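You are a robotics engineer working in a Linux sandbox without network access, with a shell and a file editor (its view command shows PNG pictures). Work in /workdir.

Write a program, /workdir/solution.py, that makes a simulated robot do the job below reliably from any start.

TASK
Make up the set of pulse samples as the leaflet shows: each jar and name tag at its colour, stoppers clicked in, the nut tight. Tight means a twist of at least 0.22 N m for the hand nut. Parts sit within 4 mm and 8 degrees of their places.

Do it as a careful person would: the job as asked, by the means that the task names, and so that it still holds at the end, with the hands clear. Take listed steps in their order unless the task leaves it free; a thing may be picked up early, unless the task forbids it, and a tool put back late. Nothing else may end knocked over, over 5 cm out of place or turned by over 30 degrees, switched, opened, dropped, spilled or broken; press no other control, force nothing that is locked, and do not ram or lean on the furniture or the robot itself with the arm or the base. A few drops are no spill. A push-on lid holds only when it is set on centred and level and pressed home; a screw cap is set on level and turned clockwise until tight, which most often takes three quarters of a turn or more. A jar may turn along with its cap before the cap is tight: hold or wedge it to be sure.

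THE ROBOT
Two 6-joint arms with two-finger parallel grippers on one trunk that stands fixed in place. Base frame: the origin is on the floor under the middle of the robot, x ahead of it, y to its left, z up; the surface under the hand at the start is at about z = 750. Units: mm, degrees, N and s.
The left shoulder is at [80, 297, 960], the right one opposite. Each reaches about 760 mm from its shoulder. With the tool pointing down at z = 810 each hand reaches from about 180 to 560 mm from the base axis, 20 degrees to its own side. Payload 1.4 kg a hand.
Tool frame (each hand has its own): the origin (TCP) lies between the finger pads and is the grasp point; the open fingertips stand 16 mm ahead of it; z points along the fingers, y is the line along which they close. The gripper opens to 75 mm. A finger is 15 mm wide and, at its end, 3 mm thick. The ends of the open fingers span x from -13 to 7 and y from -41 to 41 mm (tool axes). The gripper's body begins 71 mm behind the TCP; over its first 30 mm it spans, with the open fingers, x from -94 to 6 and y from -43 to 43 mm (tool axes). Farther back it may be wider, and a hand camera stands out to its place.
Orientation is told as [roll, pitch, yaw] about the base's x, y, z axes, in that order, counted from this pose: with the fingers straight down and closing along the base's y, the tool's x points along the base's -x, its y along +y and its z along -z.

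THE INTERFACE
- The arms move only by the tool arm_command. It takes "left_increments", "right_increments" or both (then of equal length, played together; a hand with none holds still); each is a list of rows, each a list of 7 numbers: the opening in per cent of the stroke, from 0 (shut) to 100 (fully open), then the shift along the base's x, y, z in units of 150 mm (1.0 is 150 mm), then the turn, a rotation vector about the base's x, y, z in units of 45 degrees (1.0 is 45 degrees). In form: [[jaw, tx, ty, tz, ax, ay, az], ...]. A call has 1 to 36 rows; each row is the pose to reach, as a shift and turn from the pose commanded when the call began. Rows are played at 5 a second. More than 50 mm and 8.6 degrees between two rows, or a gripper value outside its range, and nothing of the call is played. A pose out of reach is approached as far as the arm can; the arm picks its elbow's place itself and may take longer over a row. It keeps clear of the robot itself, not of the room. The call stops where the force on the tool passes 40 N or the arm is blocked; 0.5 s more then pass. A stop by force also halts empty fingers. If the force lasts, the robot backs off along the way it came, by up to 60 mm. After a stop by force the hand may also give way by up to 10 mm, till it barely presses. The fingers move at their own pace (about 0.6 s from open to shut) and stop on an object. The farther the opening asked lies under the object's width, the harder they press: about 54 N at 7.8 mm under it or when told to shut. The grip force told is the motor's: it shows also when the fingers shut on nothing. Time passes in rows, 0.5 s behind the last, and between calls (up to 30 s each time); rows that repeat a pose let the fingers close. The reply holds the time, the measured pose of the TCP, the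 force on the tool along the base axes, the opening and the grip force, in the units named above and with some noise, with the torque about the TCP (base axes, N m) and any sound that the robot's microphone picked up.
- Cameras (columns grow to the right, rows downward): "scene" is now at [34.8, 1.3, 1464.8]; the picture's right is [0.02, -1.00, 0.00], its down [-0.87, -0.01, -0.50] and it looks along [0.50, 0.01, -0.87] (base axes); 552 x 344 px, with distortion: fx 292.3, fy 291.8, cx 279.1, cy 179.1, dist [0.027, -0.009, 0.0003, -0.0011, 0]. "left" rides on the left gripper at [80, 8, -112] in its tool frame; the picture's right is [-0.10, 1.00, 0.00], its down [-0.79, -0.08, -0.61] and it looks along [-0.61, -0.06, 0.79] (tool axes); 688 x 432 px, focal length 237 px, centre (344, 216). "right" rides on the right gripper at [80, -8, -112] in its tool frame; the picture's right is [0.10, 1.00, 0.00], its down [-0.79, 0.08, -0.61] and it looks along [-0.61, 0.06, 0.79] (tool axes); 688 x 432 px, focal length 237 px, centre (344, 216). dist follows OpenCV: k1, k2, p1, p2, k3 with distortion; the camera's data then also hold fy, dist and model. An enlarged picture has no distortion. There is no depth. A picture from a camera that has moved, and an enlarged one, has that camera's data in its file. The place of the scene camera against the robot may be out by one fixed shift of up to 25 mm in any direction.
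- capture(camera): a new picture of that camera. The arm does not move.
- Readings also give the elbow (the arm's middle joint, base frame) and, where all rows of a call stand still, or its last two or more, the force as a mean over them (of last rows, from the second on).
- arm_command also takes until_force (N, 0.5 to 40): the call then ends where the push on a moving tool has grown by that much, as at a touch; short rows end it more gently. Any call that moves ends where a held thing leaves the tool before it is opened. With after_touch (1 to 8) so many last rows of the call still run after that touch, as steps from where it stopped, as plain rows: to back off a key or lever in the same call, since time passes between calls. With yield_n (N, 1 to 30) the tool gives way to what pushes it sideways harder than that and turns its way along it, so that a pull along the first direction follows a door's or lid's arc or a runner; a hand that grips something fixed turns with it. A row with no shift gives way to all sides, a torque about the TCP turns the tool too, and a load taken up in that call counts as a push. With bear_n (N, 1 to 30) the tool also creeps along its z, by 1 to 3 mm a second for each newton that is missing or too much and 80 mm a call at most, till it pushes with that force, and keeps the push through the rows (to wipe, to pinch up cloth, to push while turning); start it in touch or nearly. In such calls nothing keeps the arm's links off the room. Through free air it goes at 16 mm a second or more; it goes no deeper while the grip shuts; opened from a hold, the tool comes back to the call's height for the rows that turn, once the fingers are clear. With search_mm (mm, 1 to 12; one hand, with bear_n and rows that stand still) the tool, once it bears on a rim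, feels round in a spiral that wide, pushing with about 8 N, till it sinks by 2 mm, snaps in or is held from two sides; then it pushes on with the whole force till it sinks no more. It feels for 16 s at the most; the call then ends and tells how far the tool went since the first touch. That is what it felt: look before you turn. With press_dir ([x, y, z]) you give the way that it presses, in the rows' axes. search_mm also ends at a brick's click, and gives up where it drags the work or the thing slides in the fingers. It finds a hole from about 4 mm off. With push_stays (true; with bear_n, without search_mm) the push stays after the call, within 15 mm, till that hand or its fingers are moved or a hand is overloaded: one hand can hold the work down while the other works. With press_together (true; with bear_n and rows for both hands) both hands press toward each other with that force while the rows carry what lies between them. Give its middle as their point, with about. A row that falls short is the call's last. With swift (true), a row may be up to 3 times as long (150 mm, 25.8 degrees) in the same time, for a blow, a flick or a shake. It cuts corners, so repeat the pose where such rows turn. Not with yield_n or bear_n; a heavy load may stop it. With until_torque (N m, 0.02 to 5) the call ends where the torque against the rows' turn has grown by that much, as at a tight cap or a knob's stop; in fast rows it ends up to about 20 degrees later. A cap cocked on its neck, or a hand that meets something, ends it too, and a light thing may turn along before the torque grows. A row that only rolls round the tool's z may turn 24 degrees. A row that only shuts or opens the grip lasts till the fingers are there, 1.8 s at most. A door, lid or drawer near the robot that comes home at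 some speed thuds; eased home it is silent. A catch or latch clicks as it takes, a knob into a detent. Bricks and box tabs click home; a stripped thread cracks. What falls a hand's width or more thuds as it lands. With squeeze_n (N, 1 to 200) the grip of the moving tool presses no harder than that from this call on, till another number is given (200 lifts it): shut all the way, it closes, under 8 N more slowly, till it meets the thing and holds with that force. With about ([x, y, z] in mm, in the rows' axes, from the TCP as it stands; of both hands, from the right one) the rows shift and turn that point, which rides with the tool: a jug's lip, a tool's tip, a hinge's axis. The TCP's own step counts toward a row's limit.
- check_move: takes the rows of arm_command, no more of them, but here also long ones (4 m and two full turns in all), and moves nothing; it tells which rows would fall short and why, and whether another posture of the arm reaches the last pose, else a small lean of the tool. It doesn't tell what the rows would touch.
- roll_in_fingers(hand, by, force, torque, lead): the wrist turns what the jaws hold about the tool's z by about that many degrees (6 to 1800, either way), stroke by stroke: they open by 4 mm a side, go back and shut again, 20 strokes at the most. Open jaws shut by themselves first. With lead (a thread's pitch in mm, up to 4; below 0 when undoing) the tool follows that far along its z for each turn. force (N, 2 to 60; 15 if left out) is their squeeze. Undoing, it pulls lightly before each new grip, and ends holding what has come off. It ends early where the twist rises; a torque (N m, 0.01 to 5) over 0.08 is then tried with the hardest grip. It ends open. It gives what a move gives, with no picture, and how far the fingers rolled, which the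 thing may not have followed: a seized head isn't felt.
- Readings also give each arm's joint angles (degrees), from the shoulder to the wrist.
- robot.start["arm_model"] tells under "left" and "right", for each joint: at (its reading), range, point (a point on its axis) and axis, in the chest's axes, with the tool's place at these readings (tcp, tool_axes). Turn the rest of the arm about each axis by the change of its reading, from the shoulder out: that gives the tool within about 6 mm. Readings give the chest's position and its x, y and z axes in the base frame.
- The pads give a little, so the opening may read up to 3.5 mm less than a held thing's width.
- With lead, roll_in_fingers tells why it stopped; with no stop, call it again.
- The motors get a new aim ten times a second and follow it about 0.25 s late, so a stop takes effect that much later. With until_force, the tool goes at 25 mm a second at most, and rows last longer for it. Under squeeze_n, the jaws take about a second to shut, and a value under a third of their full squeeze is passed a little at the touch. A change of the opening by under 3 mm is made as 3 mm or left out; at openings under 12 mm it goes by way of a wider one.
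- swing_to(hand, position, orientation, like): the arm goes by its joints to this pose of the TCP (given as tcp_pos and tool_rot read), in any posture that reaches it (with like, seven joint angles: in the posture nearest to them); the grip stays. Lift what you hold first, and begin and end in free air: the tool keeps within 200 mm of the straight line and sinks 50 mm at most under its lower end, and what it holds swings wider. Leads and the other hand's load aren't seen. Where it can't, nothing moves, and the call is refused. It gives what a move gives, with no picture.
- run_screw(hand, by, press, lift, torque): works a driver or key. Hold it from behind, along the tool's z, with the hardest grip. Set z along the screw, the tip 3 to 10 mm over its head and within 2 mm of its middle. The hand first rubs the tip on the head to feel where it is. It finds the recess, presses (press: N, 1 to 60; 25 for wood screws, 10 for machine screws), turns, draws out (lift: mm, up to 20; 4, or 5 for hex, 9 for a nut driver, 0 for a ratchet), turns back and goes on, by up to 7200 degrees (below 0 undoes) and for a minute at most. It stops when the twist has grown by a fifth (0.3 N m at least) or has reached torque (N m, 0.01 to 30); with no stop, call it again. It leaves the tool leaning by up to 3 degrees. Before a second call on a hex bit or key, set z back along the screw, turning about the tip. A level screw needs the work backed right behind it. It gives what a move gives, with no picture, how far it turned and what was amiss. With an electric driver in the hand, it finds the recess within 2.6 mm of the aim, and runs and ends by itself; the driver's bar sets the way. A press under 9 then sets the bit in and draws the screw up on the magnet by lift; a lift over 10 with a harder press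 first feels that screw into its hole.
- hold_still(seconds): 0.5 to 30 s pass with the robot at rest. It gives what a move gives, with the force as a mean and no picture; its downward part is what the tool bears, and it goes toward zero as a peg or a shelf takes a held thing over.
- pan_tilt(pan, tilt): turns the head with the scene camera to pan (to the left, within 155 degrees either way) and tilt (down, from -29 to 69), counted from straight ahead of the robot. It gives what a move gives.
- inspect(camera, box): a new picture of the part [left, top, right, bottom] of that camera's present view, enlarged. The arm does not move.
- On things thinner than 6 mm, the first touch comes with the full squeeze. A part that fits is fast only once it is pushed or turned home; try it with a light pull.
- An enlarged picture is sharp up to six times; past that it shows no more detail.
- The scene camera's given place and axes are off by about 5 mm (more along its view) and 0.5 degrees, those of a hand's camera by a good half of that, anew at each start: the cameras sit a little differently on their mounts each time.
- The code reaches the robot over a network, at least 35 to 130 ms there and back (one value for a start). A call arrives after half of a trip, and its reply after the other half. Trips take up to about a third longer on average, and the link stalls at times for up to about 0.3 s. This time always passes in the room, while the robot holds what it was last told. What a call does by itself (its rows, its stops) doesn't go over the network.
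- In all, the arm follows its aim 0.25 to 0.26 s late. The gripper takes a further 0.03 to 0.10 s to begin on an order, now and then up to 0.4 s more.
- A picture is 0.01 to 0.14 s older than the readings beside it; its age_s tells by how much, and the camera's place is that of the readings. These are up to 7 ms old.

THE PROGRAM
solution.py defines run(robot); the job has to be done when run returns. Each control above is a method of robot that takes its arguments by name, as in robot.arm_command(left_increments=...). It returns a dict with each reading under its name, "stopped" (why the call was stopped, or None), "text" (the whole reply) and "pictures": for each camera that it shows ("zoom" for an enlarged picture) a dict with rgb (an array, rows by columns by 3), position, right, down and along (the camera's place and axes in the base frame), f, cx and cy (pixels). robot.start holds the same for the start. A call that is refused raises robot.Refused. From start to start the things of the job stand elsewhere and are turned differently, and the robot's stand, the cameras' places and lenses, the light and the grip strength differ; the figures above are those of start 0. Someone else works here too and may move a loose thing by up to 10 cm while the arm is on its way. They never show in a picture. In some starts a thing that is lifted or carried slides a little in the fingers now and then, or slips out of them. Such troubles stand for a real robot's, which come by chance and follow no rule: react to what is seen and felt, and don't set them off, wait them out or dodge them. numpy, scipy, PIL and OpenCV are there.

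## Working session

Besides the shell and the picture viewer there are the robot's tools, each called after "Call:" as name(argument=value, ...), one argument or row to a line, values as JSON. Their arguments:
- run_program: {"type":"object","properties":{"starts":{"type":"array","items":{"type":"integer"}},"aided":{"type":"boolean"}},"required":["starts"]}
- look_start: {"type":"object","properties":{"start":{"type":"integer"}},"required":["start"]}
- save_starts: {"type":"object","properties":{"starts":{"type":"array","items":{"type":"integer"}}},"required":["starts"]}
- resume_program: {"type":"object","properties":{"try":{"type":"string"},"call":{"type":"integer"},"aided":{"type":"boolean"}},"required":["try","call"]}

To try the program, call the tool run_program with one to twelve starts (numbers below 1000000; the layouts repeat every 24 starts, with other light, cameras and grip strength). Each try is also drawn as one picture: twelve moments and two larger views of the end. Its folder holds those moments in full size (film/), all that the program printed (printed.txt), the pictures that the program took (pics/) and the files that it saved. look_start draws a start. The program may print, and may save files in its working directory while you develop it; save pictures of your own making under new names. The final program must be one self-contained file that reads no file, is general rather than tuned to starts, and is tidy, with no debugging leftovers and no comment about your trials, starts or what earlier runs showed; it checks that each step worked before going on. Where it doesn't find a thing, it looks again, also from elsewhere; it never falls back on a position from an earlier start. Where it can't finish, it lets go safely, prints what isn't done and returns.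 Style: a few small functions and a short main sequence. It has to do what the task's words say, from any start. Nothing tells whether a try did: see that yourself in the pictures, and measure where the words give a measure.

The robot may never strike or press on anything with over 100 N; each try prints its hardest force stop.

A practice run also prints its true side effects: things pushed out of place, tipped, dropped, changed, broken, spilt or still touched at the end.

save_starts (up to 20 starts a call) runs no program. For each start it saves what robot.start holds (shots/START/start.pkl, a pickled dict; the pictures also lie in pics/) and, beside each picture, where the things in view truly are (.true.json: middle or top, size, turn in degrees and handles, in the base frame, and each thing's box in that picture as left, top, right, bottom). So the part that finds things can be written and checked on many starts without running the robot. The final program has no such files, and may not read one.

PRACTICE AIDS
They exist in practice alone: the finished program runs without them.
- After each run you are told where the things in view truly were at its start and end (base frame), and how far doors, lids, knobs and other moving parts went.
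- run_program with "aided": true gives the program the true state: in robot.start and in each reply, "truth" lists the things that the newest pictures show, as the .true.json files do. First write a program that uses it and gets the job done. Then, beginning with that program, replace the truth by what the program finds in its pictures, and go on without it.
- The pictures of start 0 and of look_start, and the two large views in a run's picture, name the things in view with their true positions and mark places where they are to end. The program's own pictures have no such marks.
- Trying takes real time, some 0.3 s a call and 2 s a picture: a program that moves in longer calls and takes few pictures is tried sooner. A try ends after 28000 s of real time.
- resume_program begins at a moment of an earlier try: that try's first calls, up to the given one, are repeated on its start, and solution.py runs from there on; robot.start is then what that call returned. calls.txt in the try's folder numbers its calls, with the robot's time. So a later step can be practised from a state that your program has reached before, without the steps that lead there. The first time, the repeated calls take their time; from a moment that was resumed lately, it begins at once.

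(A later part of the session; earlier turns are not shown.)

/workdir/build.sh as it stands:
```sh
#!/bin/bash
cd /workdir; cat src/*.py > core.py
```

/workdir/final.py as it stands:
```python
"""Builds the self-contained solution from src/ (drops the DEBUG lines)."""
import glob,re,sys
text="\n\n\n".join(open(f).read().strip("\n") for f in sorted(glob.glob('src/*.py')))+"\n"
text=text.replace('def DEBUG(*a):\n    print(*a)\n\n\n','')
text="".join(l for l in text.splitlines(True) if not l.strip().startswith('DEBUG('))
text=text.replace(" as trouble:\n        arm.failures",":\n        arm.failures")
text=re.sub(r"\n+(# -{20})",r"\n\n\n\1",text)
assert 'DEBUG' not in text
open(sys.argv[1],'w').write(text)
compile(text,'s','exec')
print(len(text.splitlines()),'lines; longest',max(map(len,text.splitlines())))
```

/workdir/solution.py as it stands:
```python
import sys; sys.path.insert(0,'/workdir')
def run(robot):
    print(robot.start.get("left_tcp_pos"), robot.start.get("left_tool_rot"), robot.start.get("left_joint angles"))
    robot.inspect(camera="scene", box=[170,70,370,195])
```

Call:
resume_program(
  try="runs/035_start206",
  call=195,
)

```text
start 206: the program ran to its end; ended at 399 s after 1 calls; force stops 0; side effects: sample yellow is still touched; picture: runs/038_start206/film.png
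truly, at the start (base frame, mm): black sample jar middle [523.0, 353.0, 781.0], turned 178.0 degrees; black name tag middle [553.0, 35.0, 772.0], turned -85.0 degrees; red sample jar middle [401.0, 264.0, 781.0], turned 145.0 degrees; red name tag middle [533.0, -248.0, 772.0], turned -98.0 degrees; green sample jar middle [572.0, 283.0, 781.0], turned 166.0 degrees; green name tag middle [548.0, 101.0, 772.0], turned -85.0 degrees; yellow sample jar middle [604.0, 495.0, 781.0], turned 165.0 degrees; yellow name tag middle [543.0, 166.0, 772.0], turned -85.0 degrees; white sample jar middle [281.0, 294.0, 781.0], turned 68.0 degrees; white name tag middle [552.0, -117.0, 772.0], turned -98.0 degrees; orange sample jar middle [376.0, 336.0, 781.0], turned -178.0 degrees; orange name tag middle [543.0, -183.0, 772.0], turned -98.0 degrees; keeper bar middle [619.0, 3.0, 769.0], turned -90.0 degrees; small stopper middle [330.0, -325.0, 765.0], turned 122.0 degrees; small stopper middle [304.0, -521.0, 765.0], turned -43.0 degrees; small stopper middle [441.0, -317.0, 765.0], turned -25.0 degrees
truly, at the end (base frame, mm): black sample jar middle [470.0, 147.0, 794.0], turned -174.0 degrees; black name tag middle [553.0, 35.0, 772.0], turned -85.0 degrees; red sample jar middle [461.0, 95.0, 789.0], turned 124.0 degrees; red name tag middle [533.0, -248.0, 772.0], turned -98.0 degrees; green sample jar middle [461.0, 30.0, 789.0], turned 90.0 degrees; green name tag middle [548.0, 101.0, 772.0], turned -85.0 degrees; yellow sample jar middle [454.0, -73.0, 841.0], turned 58.0 degrees; yellow name tag middle [543.0, 166.0, 772.0], turned -85.0 degrees; white sample jar middle [459.0, -136.0, 789.0], turned 50.0 degrees; white name tag middle [552.0, -117.0, 772.0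], turned -98.0 degrees; orange sample jar middle [459.0, -203.0, 789.0], turned 86.0 degrees; orange name tag middle [543.0, -183.0, 772.0], turned -98.0 degrees; keeper bar middle [619.0, 3.0, 769.0], turned -90.0 degrees; small stopper middle [330.0, -325.0, 765.0], turned 122.0 degrees; small stopper middle [304.0, -521.0, 765.0], turned -43.0 degrees; small stopper middle [441.0, -317.0, 765.0], turned -25.0 degrees
[460.8, -43.3, 850.9] [-4.0, -25.4, -86.8] [37.1, 58.5, 0.0, 46.7, 60.8, 68.2, -47.8]
```

```bash
cd /workdir && ./build.sh && python3 final.py solution.py && wc -l solution.py && diff solution.py tmp/final_035.py && echo same; ls
```

```text
1592 lines; longest 120
1592 solution.py
same
__pycache__
build.sh
core.py
dev.py
final.py
kin.py
mont.py
pics
runs
shots
solution.py
src
start0
summ.py
tiles.py
tmp
vis.py
```

```bash
cd /workdir && cat src/a_base.py src/c_arm.py
```

```text
"""Makes up the pulse sample set: jars, stoppers, name tags, keeper bar and hand nut.

Lengths are in mm and poses are 4x4 matrices. The pose of a part is that of the middle of its foot.
Each arm is calibrated by looking at the tray, and every grasp and fit is steered by its hand camera.
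"""
from contextlib import suppress

import cv2
import numpy as np
from scipy.optimize import least_squares

TABLE = 750.0
TRAY_TOP = 769.5
COLOURS = ("black", "red", "green", "yellow", "white", "orange")
POCKET_Y = dict(zip(COLOURS, (182.0, 116.0, 50.0, -50.0, -116.0, -182.0)))
SLOT_X, SLOT_FLOOR, POCKET_FLOOR, BAR_TOP = -46.0, -12.0, -12.0, 64.0
RGB = dict(black=(52, 53, 55), red=(150, 50, 46), green=(62, 128, 62), yellow=(185, 152, 32),
           white=(195, 195, 190), orange=(190, 95, 35), wood=(165, 130, 72), flank=(100, 80, 38),
           mat=(85, 103, 91), slot=(55, 38, 15), brown=(92, 66, 56), finger=(35, 35, 35))
PAD = 10.0  # the spot of the pads that is laid on a part lies this far ahead of the TCP
RELAY_COST = 10.0  # what setting a part down on its way costs in a plan
TIGHT, PITCH = 0.22, 1.25  # N m; mm a turn
DOWN = np.diag([-1.0, 1.0, -1.0, 1.0])
DEG = np.pi / 180


def DEBUG(*a):
    print(*a)


class Trouble(Exception):
    """A step that did not work."""


# ---------------------------------------------------------------- geometry

def pose(shift=(0, 0, 0), turn=(0, 0, 0)):
    """The pose with this shift and rotation vector."""
    result = np.eye(4)
    result[:3, :3] = cv2.Rodrigues(np.array(turn, float))[0]
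    result[:3, 3] = shift
    return result


def at(x=0.0, y=0.0, z=0.0, yaw=0.0):
    return pose((x, y, z), (0, 0, yaw))


def rotvec(matrix):
    r = matrix[:3, :3]
    axis = np.array([r[2, 1] - r[1, 2], r[0, 2] - r[2, 0], r[1, 0] - r[0, 1]]) / 2
    sine = np.linalg.norm(axis)
    return axis * np.arctan2(sine, (np.trace(r) - 1) / 2) / max(sine, 1e-12)


def yaw_of(matrix):
    return np.arctan2(matrix[1, 0], matrix[0, 0])


def inverse(matrix):
    return np.linalg.inv(matrix)


def apply(matrix, points):
    return np.asarray(points, float) @ matrix[:3, :3].T + matrix[:3, 3]


def gap(start, goal):
    """The shift and rotation vector that lead from one pose to another, in the outer frame."""
    return np.r_[goal[:3, 3] - start[:3, 3], rotvec(goal[:3, :3] @ start[:3, :3].T)]


def moved(start, step):
    result = pose(start[:3, 3] + step[:3], step[3:])
    result[:3, :3] = result[:3, :3] @ start[:3, :3]
    return result


def raised(matrix, height):
    return at(z=height) @ matrix


def withdrawn(tool, height):
    """A tool pose raised within the plane of its fingers, so that they keep clear of what lies between them."""
    way = np.array([0, 0, 1]) - tool[2, 1] * tool[:3, 1]
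    return pose(way * height / way[2]) @ tool


def frame(axes, origin):
    """The pose whose axes come nearest to these three rounded ones."""
    u, _, v = np.linalg.svd(np.transpose(axes))
    result = pose(origin)
    result[:3, :3] = u @ v
    return result


def to_angles(matrix):
    r = matrix @ DOWN
    return np.degrees([np.arctan2(r[2, 1], r[2, 2]), -np.arcsin(r[2, 0]), yaw_of(r)])


def pointing(position, heading, tilt):
    """A tool pose whose fingers point down, tilted forward along the heading."""
    return at(*position, heading) @ pose(turn=(0, -tilt, 0)) @ DOWN


def solid(where, half_x, half_y, radius, top):
    """An obstacle: an upright block with round corners that reaches up to top over a pose."""
    return [*where[:2, 3], yaw_of(where), half_x, half_y, radius, where[2, 3] + top]


def distances(solids, points):
    """The distance of each point (rows) from each obstacle (columns); below zero inside it."""
    x, y, yaw, half_x, half_y, radius, top = np.transpose(solids)
    dx, dy = points[:, :1] - x, points[:, 1:2] - y
    beside = np.hypot(np.maximum(np.abs(dx * np.cos(yaw) + dy * np.sin(yaw)) - half_x, 0),
                      np.maximum(np.abs(dy * np.cos(yaw) - dx * np.sin(yaw)) - half_y, 0)) - radius
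    return np.maximum(beside, points[:, 2:] - top)


# ---------------------------------------------------------------- an arm

class Arm:
    """One arm: its chain of joints, the errors of that chain, and moves that allow for the joints' friction."""

    JOINTS = [0, 1, 3, 4, 5, 6]
    # How far off each may be: base shift and turn, joint zeros, tool shift and turn, and the joints' play.
    DOUBT = np.r_[25, 25, 10, np.radians([0.6, 1.2, 0.1, 3, 1, 1, 3, 3, 3]), 1, 1, 1,
                  np.radians([0.3, 0.3, 0.3] + [0.04] * 6)]
    PLAY = np.radians([0.14, 0.04, 0.03, 0.06, 0.07, 0.09])
    SAG = np.radians([0, 0.37, 0, 0.72, 0, 0])  # how far each link droops when it is held out level
    STIFFNESS = np.array([80, 80, 80, 10, 10, 10]) * 1e3  # N mm / rad
    WRIST = np.array([0, 0, 0, 1, 1, 1])

    def __init__(self, robot, name):
        self.robot, self.name, self.side = robot, name, 1 if name == "left" else -1
        model = robot.start["arm_model"][name]
        chest = frame(robot.start["chest axes"], robot.start["chest position"])
        self.zero = np.radians(model["at"])[self.JOINTS]
        self.limits = np.radians(np.add(model["range"], [3, -3]))[self.JOINTS]
        self.points = apply(chest, model["point"])[self.JOINTS]
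        axes = np.array(model["axis"])[self.JOINTS] @ chest[:3, :3].T
        self.axes = axes / np.linalg.norm(axes, axis=1)[:, None]
        self.home = chest @ frame(model["tool_axes"], model["tcp"])
        self.read_mount = inverse(self.home) @ camera_pose(robot.start["pictures"][name])
        self.mount = self.read_mount
        self.errors, self.sightings = np.zeros(len(self.DOUBT)), []
        self.friction = np.radians([[0.45, 1.2, 1.0, 0.75, 0.65, 0.65], [0.45, 1.5, 1.2, 0.7, 0.65, 0.65]])
        self.way, self.jaw, self.parked, self.balance = np.zeros(6), 100.0, False, 0.0
        self.part, self.held = None, np.eye(4)  # the part in the hand, and its pose in the tool's frame
        self.heard, self.failures = "", []  # the sounds of this carry; the tool's poses at which a step has failed
        self.note(robot.start)
        self.aim = self.joints

    def chain(self, joints):
        """The pose that the robot reads at these joint angles, and its Jacobian."""
        link, axes, points = np.eye(4), [], []
        for axis, point, angle in zip(self.axes, self.points, joints - self.zero):
            axes.append(link[:3, :3] @ axis)
            points.append(apply(link, point))
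            step = pose(turn=axis * angle)
            step[:3, 3] = point - step[:3, :3] @ point
            link = link @ step
        link = link @ self.home
        return link, np.r_[np.cross(axes, link[:3, 3] - np.array(points)).T, np.transpose(axes)]

    def corrections(self, errors, way):
        shoulder = pose(self.points[0])
        return (shoulder @ pose(errors[:3], errors[3:6]) @ inverse(shoulder),
                errors[6:12] - (self.PLAY + errors[18:]) * way, pose(errors[12:15], errors[15:18]))

    def sag(self, joints):
        return self.SAG * np.sin(np.cumsum(joints) - joints[0])

    def tool(self, joints=None, way=None, errors=None):
        """Where the tool truly is, as far as the calibration knows."""
        joints = self.joints if joints is None else joints
        base, zeros, flange = self.corrections(self.errors if errors is None else errors,
                                               self.way if way is None else way)
        return base @ self.chain(joints + zeros + self.sag(joints))[0] @ flange

    def solve(self, goal, joints=None):
        """The joint readings that bring the tool truly to a pose, and how far they fall short (mm)."""
        base, zeros, flange = self.corrections(self.errors, self.way)
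        if joints is None:
            joints = np.r_[-self.side * self.heading(goal[:3, 3]), np.radians([45, 65, 55, 90, 0])]
        goal, weight = inverse(base) @ goal @ inverse(flange), np.repeat([1, 200], 3)
        for _ in range(25):
            now, jacobian = self.chain(joints + zeros + self.sag(joints))
            error, jacobian = gap(now, goal) * weight, jacobian * weight[:, None]
            if np.abs(error).max() < 0.005:
                break
            step = np.linalg.solve(jacobian.T @ jacobian + 4 * np.eye(6), jacobian.T @ error)
            joints = np.clip(joints + step / max(1, np.abs(step).max() / 0.5), *self.limits.T)
        return joints, np.abs(error).max()

    def nearest(self, goal):
        """This pose, drawn toward the shoulder as far as it takes to bring it well within reach."""
        for _ in range(12):
            joints, short = self.solve(goal)
            if short < 0.1 and joints[2] > 22 * DEG:
                break
            heading = self.heading(goal[:3, 3])
            goal = at(-8 * np.cos(heading), -8 * np.sin(heading)) @ goal
        return goal

    def heading(self, point):
        return np.arctan2(point[1] - self.points[0, 1], point[0] - self.points[0, 0])

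    def note(self, reply):
        """Takes in the readings of a reply."""
        joints = np.radians(reply[self.name + "_joint angles"])[self.JOINTS]
        read, jacobian = self.chain(joints)
        self.joints = joints + np.linalg.pinv(jacobian[:3]) @ (reply[self.name + "_tcp_pos"] - read[:3, 3])
        self.width = reply[self.name + "_width"]
        self.heard += str(reply.get("heard") or "")

    def play(self, commands, jaws=None, **options):
        """Plays commanded joint angles, one row each, and returns the last reply."""
        rows, last = [], self.aim
        for joints, jaw in zip(commands, jaws or [self.jaw] * len(commands)):
            step = gap(self.chain(last)[0], self.chain(joints)[0])
            count = int(max(np.linalg.norm(step[:3]) / 44, np.linalg.norm(step[3:]) / (8.2 * DEG))) + 1
            rows += [(last + (joints - last) * (k + 1) / count, jaw) for k in range(count)]
            last = joints
        self.parked = False
        for first in range(0, len(rows), 36):
            start, units = self.chain(self.aim)[0], np.repeat([150, 45 * DEG], 3)
            steps = [[float(jaw), *(gap(start, self.chain(joints)[0]) / units).tolist()]
                     for joints, jaw in rows[first:first + 36]]
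            reply = self.robot.arm_command(**{self.name + "_increments": steps}, **options)
            self.note(reply)
            self.aim, self.jaw = rows[first:first + 36][-1]
            if reply["stopped"] or "out of reach" in reply["text"]:
                self.swing(self.tool(), self.joints)
                if "until_torque" not in options:
                    raise Trouble(f"a move of the {self.name} arm fell short: {reply['stopped'] or 'out of reach'}")
                break
        return reply

    def shifts(self, joints):
        """How the turn of each joint shifts the part in the hand, or else the tool."""
        tool, jacobian = self.chain(joints)
        return jacobian[:3] + np.cross(jacobian[3:].T, tool[:3, :3] @ self.held[:3, 3]).T

    def bearing(self, joints, push=0.0):
        """The command at which the arm rests at these joint angles, carries its load and pushes down (N)."""
        load = self.part.weight if self.part else 0.0
        return (joints + (self.friction[0] - self.friction[1]) / 2 * (1 - self.WRIST)
                + self.shifts(joints)[2] * (load - push) / self.STIFFNESS)

    def follow(self, path, hold=4, free=True, **options):
        """Leads the joints along a path, each commanded ahead by what its friction will take."""
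        commands, last, push = [], self.joints, np.zeros(6)
        for joints in path:
            push = np.clip(push + (joints - last) / (0.08 * DEG), -1, 1)
            self.way = np.clip(self.way + (joints - last) / self.PLAY, -1, 1)
            commands.append(self.bearing(joints) + push * self.friction.mean(0))
            last = joints
        before = self.joints
        reply = self.play(commands + commands[-1:] * hold, **options)
        if free and hold >= 3 and not reply["stopped"]:
            short = np.clip((last - self.joints) * push, -0.6 * DEG, 0.6 * DEG) * (np.abs(last - before) > 0.4 * DEG)
            self.friction = np.maximum(self.friction + 0.2 * short * [push == 1, push == -1], 0.1 * DEG)
        return reply

    def route(self, goals, pace):
        """Joint angles along straight lines through the goals, easing in and out of each."""
        path, start, joints = [], self.tool(), self.joints
        for goal in goals:
            step = gap(start, goal)
            turn = np.abs(self.solve(goal, joints)[0] - joints).max()
            count = int(max(np.linalg.norm(step[:3]), 5 * max(turn, np.linalg.norm(step[3:])) / DEG) / pace) + 1
            for share in np.arange(1, count + 1) / count:
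                eased = 0.5 * share + 0.25 * (1 - np.cos(np.pi * share))
                joints, short = self.solve(moved(start, step * eased), joints)
                path.append(joints)
            path += [joints] * (2 if goal is not goals[-1] else 0)
            if short > 8:
                raise Trouble(f"the {self.name} arm cannot reach {goal[:3, 3].round()}")
            start = goal
        return path

    def move(self, *goals, pace=25.0, **options):
        """Takes the tool through these poses, by about pace mm a row."""
        return self.follow(self.route(goals, pace), **options)

    def rock(self, command, strength=2.0, rows=18):
        """Rocks the wrist round a command, less and less, which frees it of its friction."""
        wave = np.sign(np.sin((np.arange(rows)[:, None] + [0, 0, 0, 0.5, 1.5, 0.5]) * np.pi / 2))
        size = np.linspace(strength, 0.5, rows)[:, None] * self.friction.mean(0) * self.WRIST
        self.way = self.way * (1 - self.WRIST)
        self.play([*(command + wave * size), command])

    def dip(self, joints):
        """The turn of the shoulder that lowers the tool by a millimetre, and the shift that this gives."""
        shift = self.shifts(joints)[:, 1]
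        return np.eye(6)[1] / -shift[2], shift / -shift[2]

    def sink(self, depth):
        """Lowers the tool by the shoulder alone, which keeps it on a known path."""
        turn = self.dip(self.joints)[0]
        command = self.bearing(self.joints + turn * depth) + np.sign(turn) * self.friction.mean(0)
        step = (command - self.aim) * (1 - self.WRIST)
        self.play([self.aim + step * min(k / 7, 1) for k in range(2, 11)])

    def over(self, goal):
        """How far the held part, or else the tool, is over a pose."""
        return (self.tool() @ self.held)[2, 3] - goal[2, 3]

    def miss(self, goal):
        """The shift (x, y) and turn by which the shoulder alone would miss a pose with the held part or the tool."""
        error = gap(self.tool() @ self.held, goal)
        return np.r_[(error[:3] + self.dip(self.joints)[1] * error[2])[:2], error[5]]

    def nudge(self, miss):
        """The turns of the wrist that make up for a miss, with that of the shoulder that keeps the height."""
        shifts, (turn, slope) = self.shifts(self.joints)[:, 3:], self.dip(self.joints)
        effect = np.r_[(shifts + np.outer(slope, shifts[2]))[:2], self.chain(self.joints)[1][5:, 3:]]
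        step = np.linalg.solve(effect, miss)
        return np.r_[0, 0, 0, step] + turn * (shifts[2] @ step)

    def trim(self, goal, within, angle=3.0):
        """Turns the wrist till the miss of a pose is small."""
        command = self.bearing(self.joints)
        for k in range(4):
            miss = self.miss(goal)
            DEBUG(f'      trim {k} {miss[:2]} {self.over(goal):.1f} {miss[2]/DEG:.2f}')
            if np.linalg.norm(miss[:2]) < within and abs(miss[2]) < angle * DEG:
                break
            command = command + self.nudge(miss) * self.WRIST * (0.8 if k else 1)
            self.rock(command)

    def descend(self, goal, within):
        """Sinks to the height of a pose, asking for more each time that friction leaves it short."""
        extra = 0.0
        for _ in range(3):
            if self.over(goal) > within and extra < 5:
                self.sink(self.over(goal) + extra)
                extra += 0.7 * self.over(goal)
                DEBUG(f'      descend {self.over(goal):.1f}')

    def press(self, force):
        """Pushes straight down with a force (N) on what the hand bears on, and eases off again."""
        self.play([self.bearing(self.joints, force * share) for share in (0.25, 0.5, 0.75, 1, 1, 1, 1, 0.5, 0.1)])

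    def open_to(self, width, **options):
        """Sets the fingers to an opening (mm) while the arm stays where it is."""
        return self.play([self.bearing(self.joints)] * 4, [np.clip(width / 0.75, 0, 100)] * 4, **options)

    def swing(self, goal, like=None):
        """A quick move through free air, after which the commanded pose is known again."""
        joints = self.solve(goal, like)[0]
        command = self.chain(joints)[0]
        self.note(self.robot.swing_to(hand=self.name, position=command[:3, 3].tolist(),
                                      orientation=to_angles(command).tolist(),
                                      like=np.insert(joints / DEG, 2, 0).tolist()))
        self.aim, self.parked = joints, False

    def park(self):
        """Takes the hand up and out to its side, clear of the work and of the scene camera's view."""
        if not self.parked:
            here = self.tool()
            if here[2, 3] < 910:
                self.move(self.nearest(raised(here, 920 - here[2, 3])), hold=0)
            self.swing(pointing((60, 500 * self.side, 990), 85 * DEG * self.side, 0))
            self.parked = True

    def look(self, point=None, zoom=1.0):
        """A picture from the hand camera, enlarged around a point if one is given."""
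        if point is None:
            picture = self.robot.capture(camera=self.name)["pictures"][self.name]
            self.balance = balance_of(picture)
        else:
            picture = enlarge(self.robot, self.name, apply(inverse(self.tool() @ self.mount), point), zoom)
        read, jacobian = self.chain(self.joints)
        shown = camera_pose(picture) @ inverse(self.read_mount)
        self.joints = self.joints + np.linalg.solve(jacobian, gap(read, shown))
        return View(picture, self.tool() @ self.mount, self.balance, self.tool(), self.width)

    def find_fingers(self):
        """Learns where the camera sits from its picture of the open fingers; True if they were clear."""
        view = self.look(apply(self.tool(), (0, 0, -10)), 2.6)
        bare = View(view.lens, self.read_mount)
        guess = np.eye(4)
        for reaches in ((26, 18, 12), (8, 5, 3, 3)):
            guess, share, _ = fit(bare, finger_outline(), guess, (6, 6, 6, 0.2, 0.2, 0.2), reaches)
        if share > 0.6:
            self.mount = inverse(guess) @ self.read_mount
        return share > 0.6

    def learn(self, camera):
        """Fits the arm's errors anew, with one more true pose of its camera."""
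        self.sightings.append((self.joints, self.way, camera))

        def misfit(errors):
            gaps = [gap(self.tool(joints, way, errors) @ self.mount, seen) for joints, way, seen in self.sightings]
            return np.r_[(gaps / np.repeat([0.7, 0.17 * DEG], 3)).ravel(), errors / self.DOUBT]

        self.errors = least_squares(misfit, self.errors, x_scale=self.DOUBT, max_nfev=8).x


def calibrate(arm, tray):
    """Looks at the tray from a range of postures and learns the arm's errors from it."""
    # The tool's place before the tray's middle (x, y to the arm's side, z), its heading, tilt and lean.
    stands = ((-110, 140, 170, 0, 0, 0), (-60, 200, 135, -35, 5, 12), (-110, 30, 130, 0, 20, -15),
              (-20, 40, 150, -35, 25, 0), (-150, 190, 120, 10, -8, -12), (-10, 170, 125, -50, 12, -10),
              (-70, -20, 125, 20, 22, 12), (-70, 120, 115, 25, 10, 0))
    fingers, arm.sightings = False, []
    for x, y, z, heading, tilt, lean in stands:
        place = apply(tray, (x, y * arm.side, z))
        goal = pointing(place, heading * DEG * arm.side, tilt * DEG) @ pose(turn=(lean * DEG * arm.side, 0, 0))
        if arm.solve(goal)[1] > 0.1:
            continue
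        if not fingers:
            arm.swing(goal)
            arm.open_to(75)
            fingers = arm.find_fingers()
            arm.jaw = 0
        arm.move(goal, hold=5)
        view = arm.look()
        guess = swivel(view, TRAY, tray, 9 if not arm.sightings else 3)
        seen, share, count = fit(view, TRAY, guess, (30, 30, 30, 6, 6, 6), (8, 6, 4, 3, 2, 2))
        if share > 0.55 and count > 200:
            arm.learn(tray @ inverse(seen) @ view.camera)
    arm.park()
    if not fingers or len(arm.sightings) < 4:
        raise Trouble(f"the {arm.name} hand camera cannot make out its fingers and the tray")
```

```bash
cd /workdir && cat src/e_bench.py src/f_plan.py
```

```text
# ---------------------------------------------------------------- the bench

class Bench:
    """The robot and all that it knows about the things before it."""

    def __init__(self, robot):
        self.robot, self.head = robot, Head(robot)
        # What is worth another try: a failed step, a refused call, or a picture with nothing in it to fit.
        self.setbacks = (Trouble, robot.Refused, ValueError, IndexError, cv2.error)
        self.arms = [Arm(robot, "left"), Arm(robot, "right")]
        self.jars = [Jar(f"{c} jar", c, at(0, y, POCKET_FLOOR)) for c, y in POCKET_Y.items()]
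        self.stoppers = [Stopper(f"stopper of the {jar.name}", "white", raised(jar.home, 53)) for jar in self.jars]
        self.tags = [Tag(f"{c} name tag", c, at(SLOT_X, y, SLOT_FLOOR)) for c, y in POCKET_Y.items()]
        self.bar, self.nut = Bar("keeper bar", "brown", at(z=BAR_TOP - 10)), Nut("hand nut", "black", at(z=BAR_TOP + 8))
        self.parts = [*self.jars, *self.stoppers, *self.tags, self.bar, self.nut]
        self.tray, self.table, self.leaflet, self.stands = None, None, [], {}

    def solids(self, *without):
        """All obstacles but the table and these parts."""
        result = [solid(self.tray @ at(x=-13), 48, 222, 0, 0), solid(self.tray, 0, 0, 8, 54),
                  solid(self.tray, 0, 0, 4, 82), solid(at(), 182, 435, 0, 875),
                  *(solid(at(*arm.points[0]), 0, 0, 60, 200) for arm in self.arms), *self.leaflet]
        for part in self.parts:
            result += self.stands.get(part, [])
            part = part.fallen or part
            if part.pose is not None and part not in without:
                result += part.solids(part.pose)
        return np.array(result)

    def on_tray(self, where):
        x, y, _ = apply(inverse(self.tray), where[:3, 3])
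        return -61 < x < 35 and abs(y) < 222

    def free(self, margin):
        """Which cells of the table's grid have this much room round them, just over the tags' holders."""
        grid = table_grid(TRAY_TOP - 1, 4.0)
        return self.table & (distances(self.solids(), grid.reshape(-1, 3)).min(1).reshape(grid.shape[:2]) > margin)

    def survey(self):
        """Clears the scene camera's view and finds the tray and the parts."""
        for arm in self.arms:
            arm.park()
        seen = self.head.find_tray(self.tray)
        if seen is None:
            raise Trouble("the tray is not to be seen")
        before, self.tray = self.tray, self.head.align(seen) if self.tray is None else seen
        wide = self.head.look()
        if before is None:
            self.table, self.leaflet = table_top(wide), leaflet(wide, self.tray)
        views = [self.head.look(np.array([x, y, TABLE]), 2.6) for x in (320, 600) for y in (430, 0, -430)]
        for part in self.parts:
            last, part.pose, part.fallen = part.pose, self.tray @ part.home if part.done else None, None
            guess = None if part.done or last is None else self.tray @ inverse(before) @ last
            if guess is not None and self.on_tray(guess):
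                where, score = part.find(clearest(views, guess[:3, 3]), guess, 6)
                part.pose = where if score > part.clear else None
        self.search([wide], views)

    def look_around(self):
        """Looks for lost parts from other sides, with the hand cameras."""
        for arm in self.arms:
            views = []
            for x, y, heading in ((330, 480, 10), (420, 300, -10), (360, 100, -25)):
                arm.swing(pointing((x, y * arm.side, 980), heading * DEG * arm.side, -10 * DEG))
                views.append(arm.look())
            arm.park()
            self.search(views, views)

    def lost(self):
        return [part for part in self.parts if part.pose is None and not part.fallen]

    def search(self, wide_views, views):
        """Searches the whole table in these views for the parts whose place is not known."""
        for part in sorted(self.lost(), key=lambda p: (p.rank, p.colour in ("black", "white"), p.colour)):
            if part is self.bar:
                guesses = [lengthwise(patch, TABLE + part.foot) for wide in wide_views
                           for patch in patches(wide, wide.face("brown") > 0.4, TABLE + 22)]
                found = [part.find(clearest(views, guess[:3, 3]), guess, 14) for guess in guesses]
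                where, score = max([(None, 0.0), *found], key=lambda entry: entry[1])
            else:
                where, score = hunt(views, part, self.free(part.room))
            DEBUG('   search', part.name, round(score, 2), None if where is None else where[:3, 3])
            if part in self.jars and score < 0.5:
                fallen = FallenJar(part)
                fallen.pose, more = hunt(views, fallen, self.free(fallen.room))
                DEBUG('   search', fallen.name, round(more, 2), None if fallen.pose is None else (fallen.pose[:3, 3], yaw_of(fallen.pose) / DEG))
                part.fallen = fallen if more > max(score + 0.1, fallen.clear) else None
            if score > part.clear and not part.fallen:
                part.pose, self.stands[part] = where, part.stand(where)


# ---------------------------------------------------------------- planning

def gripper_points(opening):
    """Points on the outside of the fingers, the gripper's body and its camera, in the tool's frame."""
    points = [(x, side * (opening / 2 + thickness), z) for z in np.linspace(-60, 16, 20) for side in (1, -1)
              for x in np.linspace(max(finger_back(z), -94), 6, int((6 - finger_back(z)) / 9) + 2)
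              for thickness in (0, finger_thickness(z))]
    points += [(x, y, -62) for x in np.linspace(-94, 6, 9) for y in np.linspace(-45, 45, 9)]
    points += [(x, y, z) for x in (-94, 8) for y in np.linspace(-45, 45, 7) for z in (-85, -110, -135)]
    points += [(x, y, z) for x, z in ((25, -122), (45, -120), (68, -117), (80, -110), (91, -103), (106, -123))
               for y in (-22, -8, 8, 22)]
    return np.array(points)


def strain(arm, tool):
    """How awkward a pose is for the arm; infinite where it, or the air over it, is out of reach."""
    joints, short = arm.solve(tool)
    if short > 0.1 or (np.minimum(joints - arm.limits[:, 0], arm.limits[:, 1] - joints) < 2 * DEG).any():
        return np.inf
    above, short = arm.solve(raised(tool, max(25, 865 - tool[2, 3])), joints)
    elbow = min((joints[2] + above[2]) / 2, above[2] + 10 * DEG) / DEG
    if short > 0.1 or elbow < 22:
        return np.inf
    repeats = sum(np.abs(gap(tool, failed) / np.repeat([15, 12 * DEG], 3)).max() < 1 for failed in arm.failures)
    return max(45 - elbow, 0) ** 2 / 50 + (joints[5] / DEG / 60) ** 2 + 6 * repeats


def crowding(solids, points):
    """The cost of how near these points come to the obstacles and the table; infinite if they touch."""
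    room = np.r_[distances(solids, points).min(0), points[:, 2].min() - TABLE + 0.5]
    return np.inf if room.min() < 1 else (np.maximum(8 - room, 0) ** 2).sum() / 5


def stance(arm, part, grip, where, solids, points):
    """The cost of holding a part at a pose, and that pose; a round part that stands is turned as suits best."""
    best, free = (np.inf, where), part.round or where[2, 2] < 0.5
    near = solids[distances(solids, np.array([[*where[:2, 3], 0]]))[0] < 200]
    near = near if len(near) else solids[:1]
    facing = arm.heading(where[:3, 3]) - yaw_of(where @ grip @ DOWN)
    sightline = np.linspace(arm.mount[:3, 3], (0, 0, PAD), 14)[:-2]
    for turn in (0, 15, -15, 30, -30, 45, -45, 60, -60, 80, -80, 100, -100) if free else (0,):
        turned = moved(where, np.r_[np.zeros(5), free * (facing + turn * DEG)])
        cost = crowding(near, apply(turned @ grip, points))
        cost += (distances(near, apply(turned @ grip, sightline)).min(1) <= 0).sum() ** 2
        if cost + (turn / 70) ** 2 < best[0]:
            best = min(best, (cost + strain(arm, turned @ grip), turned), key=lambda entry: entry[0])
    return best


def best_carry(bench, part, start, goal, limit=np.inf):
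    """The cheapest way to take a part from one pose to another: (cost, arm, grip, start, goal), or None."""
    solids, points, best = bench.solids(part), gripper_points(part.width + 2 * part.play), None
    for arm in bench.arms:
        for cost, grip in part.grips(arm.side):
            cost, ends = cost * (part.fussy if bench.on_tray(goal) else 1), []
            for where in (goal, start):
                if cost < limit:
                    more, turned = stance(arm, part, grip, where, solids, points)
                    cost, ends = cost + more, [turned] + ends
            if cost < limit:
                limit, best = cost, (cost, arm, grip, *ends)
    return best


def free_spot(bench, x, y):
    """The roomy place on the table that is nearest to a point."""
    spots = table_grid(TABLE, 4.0)[bench.free(60)]
    return at(*spots[np.linalg.norm(spots[:, :2] - (x, y), axis=1).argmin()])


def rests(bench, part):
    """Places where a part may be set down between two holds."""
    if isinstance(part, Tag):
        slots = [bench.tray @ tag.home for tag in bench.tags]
        return [slot for slot in slots if distances(bench.solids(), raised(slot, 20)[None, :3, 3]).min() > 3]
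    if isinstance(part, FallenJar):
        spot = free_spot(bench, 350, np.copysign(350, part.pose[1, 3]))
        return [spot @ at(z=part.foot, yaw=yaw * DEG) for yaw in range(0, 360, 30)]
    return [free_spot(bench, 300, 0), free_spot(bench, 330, np.clip(part.pose[1, 3], -150, 150))] if part.round else []


def plan(bench, part):
    """The next carry for a part: to its place or, where that is awkward, to a rest on the way; None if there is none.

    The place for a fallen jar is one on the table, upright.
    """
    goal = bench.tray @ part.home
    if isinstance(part, FallenJar):
        goal = free_spot(bench, 480, np.copysign(430, part.pose[1, 3])) @ inverse(part.lie)
    best = best_carry(bench, part, part.pose, goal)
    limit = best[0] - RELAY_COST if best else np.inf
    for rest in rests(bench, part) if limit > 0 else []:
        if np.linalg.norm(gap(rest, part.pose)[:2]) > 50 and np.linalg.norm(gap(rest, goal)[:3]) > 5:
            first = best_carry(bench, part, part.pose, rest, limit)
            second = first and best_carry(bench, part, rest, goal, limit - first[0])
            if second:
                limit, best = first[0] + second[0], first
    return best and best[1:]
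```

```bash
cd /workdir && cat src/g_carry.py
```

```text
# ---------------------------------------------------------------- carrying

def travel(bench, arm, goal, opening=0.0):
    """Takes the tool up, across and down to a pose, no higher than the things under its way call for."""
    for other in bench.arms:
        if other is not arm:
            other.park()
    if arm.parked:
        arm.swing(arm.nearest(raised(goal, 950 - goal[2, 3])))
    points, solids, start = gripper_points(max(opening, arm.width))[::2], bench.solids(), arm.tool()
    if arm.part:
        points, solids = np.r_[points, apply(arm.held, arm.part.underside())], bench.solids(arm.part)
    step, level = gap(start, goal) * [1, 1, 0, 1, 1, 1], min(start[2, 3], goal[2, 3])
    for share in np.linspace(0, 1, int(np.linalg.norm(step[:2]) / 15 + np.linalg.norm(step[3:]) / 0.15) + 2):
        spots = apply(moved(start, share * step), points)
        tops = np.where(distances(solids, spots * [1, 1, 0]) < 14, solids[:, -1], TABLE)
        level = max(level, start[2, 3] + (np.where(tops > 900, TABLE, tops).max(1) - spots[:, 2]).max() + 26)
    ways = [arm.nearest(raised(end, level - end[2, 3])) for end in (start, goal) if level > end[2, 3] + 2]
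    arm.jaw = arm.jaw if arm.part else min(opening / 0.75, 100)
    arm.move(*ways, goal)


def close_up(bench, arm, point, zoom, *subjects):
    """An enlarged picture from a hand camera, which knows what may stand before these parts."""
    view = arm.look(point, zoom)
    view.mind(bench.solids(*subjects), point)
    return view


def sight(bench, arm, part, where, reach):
    """Where the hand camera sees a standing part, within reach of where it is thought to be."""
    view = close_up(bench, arm, apply(where, (0, 0, part.height / 2)), part.zoom, part)
    seen, share = part.spot(view, where, reach)
    if share < part.plain:
        raise Trouble(f"the {part.name} is not where it was")
    return seen


def check_hold(arm, view):
    """Measures the held part's pose in the tool's frame anew, allowing for a slide between the fingers."""
    part, guess, pads = arm.part, view.tool @ arm.held, view.tool @ at(z=PAD)
    yaw, seen, share = 0.01 if part.round else 3, guess, 0.0
    if part.steady:
        seen, share = part.locate(view, guess, (0.5, 0.5, 0.5, 0.4, 0.1, yaw), guess[None], held=True)
        ray = (guess[:3, 3] - view.eye) / np.linalg.norm(guess[:3, 3] - view.eye)
        seen[:3, 3] -= ray * (ray @ gap(guess, seen)[:3])
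    if share < 0.7:
        poses = around(pads, span(12, 2), (0,), span(12, 2), [(0, turn * DEG, 0) for turn in span(15, 3)])
        slid, more = part.locate(view, guess, (3, 1, 3, 1, 3, yaw), poses @ inverse(pads) @ guess, held=True)
        if more > share + 0.1:
            seen, share = slid, more
    if share < 0.45 or arm.width < part.width - 6:
        raise Trouble(f"the {part.name} is not in the hand")
    arm.held = inverse(view.tool) @ seen


def close_in(arm, goal, over):
    """Lines the tool up at a height over a pose and takes it down there."""
    above = withdrawn(goal, over)
    for _ in range(3):
        if np.linalg.norm(gap(arm.tool(), above)[:2]) > 3:
            arm.move(above, pace=10, hold=2)
            DEBUG("   above", gap(above, arm.tool())[:3])
    arm.move(withdrawn(goal, 1.5), pace=8)
    arm.trim(goal, 2)


def take_hold(bench, arm, part, grip, start):
    """Lowers the open fingers round a part and shuts them; returns where the part was seen."""
    over = part.height + 12 - apply(grip, (6, 0, 16))[2]
    travel(bench, arm, withdrawn(start @ grip, over), part.width + 2 * part.play)
    start = part.pose = sight(bench, arm, part, start, 12)
    for _ in range(3):
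        close_in(arm, start @ grip, over - 4)
        arm.descend(start @ grip, part.leeway)
        with suppress(Trouble):  # at this range the part may be hidden
            seen = sight(bench, arm, part, start, 6)
            if np.linalg.norm(gap(start, seen)[:2]) < 7:
                start = part.pose = seen
        arm.descend(start @ grip, part.leeway + 0.7)
        DEBUG("   at grip", gap(start @ grip, arm.tool())[:3])
        if np.linalg.norm(gap(start @ grip, arm.tool())[:2]) < 5 and arm.over(start @ grip) < part.leeway + 2:
            shut(arm, part)
            return start
        arm.move(withdrawn(arm.tool(), over - arm.over(start @ grip)), pace=8, hold=2)
    raise Trouble(f"the fingers do not get down round the {part.name}")


def shut(arm, part):
    arm.open_to(0)
    if not -5 < arm.width - part.width < 3.5:
        raise Trouble(f"the fingers have not got the {part.name} (opening {arm.width} mm)")


def pick(bench, arm, part, grip, start):
    """Takes hold of a part and lifts it clear."""
    start = take_hold(bench, arm, part, grip, start)
    arm.part, arm.held = part, inverse(arm.tool()) @ start
    arm.held[1, 3] -= apply(arm.held, apply(grip, (0, 0, PAD)))[1]
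    arm.move(raised(arm.tool(), 22), pace=7, hold=0)
    if part is bench.bar:
        before = arm.held
        check_hold(arm, arm.look())
        if np.linalg.norm(gap(before, arm.held)[3:]) > 3.5 * DEG:
            raise Trouble("the bar tips in the fingers")


def take_aim(bench, arm, goal):
    """Looks at the held part and at its place in one picture, and returns where that place is seen."""
    part = arm.part
    jar = bench.jars[bench.stoppers.index(part)] if part in bench.stoppers else None
    middle = apply(arm.tool() @ arm.held, np.array([0, 0, -5]) - np.array(part.stand_off) / 2)
    view = close_up(bench, arm, middle, part.aim_zoom, part, jar)
    check_hold(arm, view)
    if not bench.on_tray(goal):
        return goal
    tray, _, count = fit(view, TRAY, bench.tray, (3, 3, 1, 0.15, 0.15, 0.5), (12, 8, 5, 3, 2))
    DEBUG("   tray", gap(bench.tray, tray) / np.repeat([1, DEG], 3), count)
    if count < 30:
        raise Trouble("the tray is not where it was")
    goal = tray @ inverse(bench.tray) @ goal
    if jar:
        guess = raised(goal, -53)
        seen, share = jar.locate(view, guess, (2, 2, 0.02, 0.1, 0.1, 0.01), around(guess, span(2, 1), span(2, 1)))
        if share > 0.45:
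            goal = at(*gap(guess, seen)[:3]) @ goal
    return goal


def hover(arm, mouth):
    """The tool's pose from which the shoulder alone takes the held part down to a pose."""
    joints = arm.solve(mouth @ inverse(arm.held))[0]
    return arm.tool(joints - 8 * arm.dip(joints)[0])


def enter(arm, mouth):
    """Lines the held part up with the mouth of its place and lowers it, rocking it on the rim; True if it went in."""
    arm.trim(mouth, 0.6, angle=3 if arm.part.round else 0.5)
    depth = max(3, arm.part.entry / 6)
    arm.sink(arm.over(mouth) + 2 * depth)
    DEBUG('   sunk', gap(mouth, arm.tool() @ arm.held)[:3], arm.miss(mouth)[:2])
    command = arm.aim + (arm.bearing(arm.joints, 2) - arm.bearing(arm.joints)) * arm.WRIST
    heights = [np.inf] * 3
    while -depth < arm.over(mouth) < max(heights[-3:]) - 1 and len(heights) < 9:
        heights.append(arm.over(mouth))
        arm.rock(command, 3.5, 24)
        DEBUG('   rocked', gap(mouth, arm.tool() @ arm.held)[:3], arm.miss(mouth)[:2])
        command = command + arm.nudge(arm.miss(mouth)) + arm.dip(arm.joints)[0]
    return arm.over(mouth) < -depth


def seat(arm, goal, within):
    """Lowers the held part onto its seat, rocking it where it sticks; True if it got there."""
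    for depth in (3, 6, 9):
        path = arm.route([raised(goal, -depth) @ inverse(arm.held)], 4)
        arm.follow(path, free=False)
        DEBUG('   lowered', gap(goal, arm.tool() @ arm.held)[:3])
        if arm.over(goal) > within:
            arm.rock(np.where(arm.WRIST, arm.bearing(path[-1]), arm.aim), 2.5, 14)
            DEBUG('   rocked', gap(goal, arm.tool() @ arm.held)[:3])
        if arm.over(goal) < within:
            return True
    return False


def click(arm):
    """Presses the held stopper harder and harder; True once it is heard to snap in."""
    for force in (14, 20, 26, 32):
        if "snap" not in arm.heard:
            arm.press(force)
            DEBUG('   pressed', force, arm.heard, arm.tool()[:3, 3])
    return "snap" in arm.heard


def let_go(arm, part):
    """Opens the fingers round a part and lifts them clear of it."""
    arm.part, arm.held = None, np.eye(4)
    arm.open_to(part.width + 2 * part.play)
    arm.move(arm.nearest(withdrawn(arm.tool(), part.height + 12 - part.waist)), pace=9, hold=2)


def put(bench, arm, goal):
    """Carries the held part to a pose and works it into its seat there; returns where that seat is seen."""
    part = arm.part
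    entry, stand_off = (part.entry, part.stand_off) if part in bench.tags or bench.on_tray(goal) else (0, (0, 0, 0))
    travel(bench, arm, hover(arm, raised(goal, entry) @ at(*stand_off)))
    for ahead, aside in ((0, 0), (0, 0), (-1.5, 0), (1.5, 0), (-3, 0), (0, 2), (0, -2)):
        aim = take_aim(bench, arm, goal)
        mouth = at(*apply(at(yaw=arm.heading(aim[:3, 3])), (ahead - part.creep, aside, entry))) @ aim
        error = gap(arm.tool(), hover(arm, mouth))
        DEBUG('   hover error', error[:3], error[3:] / DEG)
        if np.linalg.norm(error[:3]) > 6 or np.linalg.norm(error[3:5]) > 2.5 * DEG:
            arm.move(hover(arm, mouth), pace=8)
        seated = (not entry or enter(arm, mouth)) and seat(arm, aim, part.slack)
        if seated and (not (isinstance(part, Stopper) and entry) or click(arm)) or "snap" in arm.heard:
            return aim
        arm.move(raised(arm.tool(), 4 - arm.over(mouth)), hover(arm, raised(aim, entry) @ at(*stand_off)), pace=6)
    raise Trouble(f"the {part.name} does not go in")


def carry(bench, part, arm, grip, start, goal):
    """Takes a part to a pose and checks that it stands there; where that fails, the part is put back."""
    DEBUG(part.name, arm.name, 'tilt', round(np.degrees(np.arccos(-grip[2, 2]))), start[:3, 3], '->', goal[:3, 3])
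    arm.heard = ""
    try:
        pick(bench, arm, part, grip, start)
        part.pose = put(bench, arm, goal)
    except bench.setbacks as trouble:
        DEBUG("FAILED", trouble)
        arm.failures.append((goal if arm.part else start) @ grip)
        if arm.part and arm.width > part.width - 6 and "snap" not in arm.heard:
            put(bench, arm, part.pose)
        raise
    finally:
        part.done = "snap" in arm.heard
        let_go(arm, part)
    if isinstance(part, FallenJar) and goal[2, 2] < 0.5:
        part, upright = part.jar, part.pose @ part.lie
        part.fallen, part.pose = None, at(*upright[:3, 3], arm.heading(upright[:3, 3]))
    if not part.done:
        part.pose = seen = sight(bench, arm, part, part.pose, 4 if bench.on_tray(goal) else 10)
        DEBUG("   rests", gap(bench.tray @ part.home if bench.on_tray(goal) else goal, seen)[:3])
        part.done = np.linalg.norm(gap(bench.tray @ part.home, seen)[:3]) < 7
```

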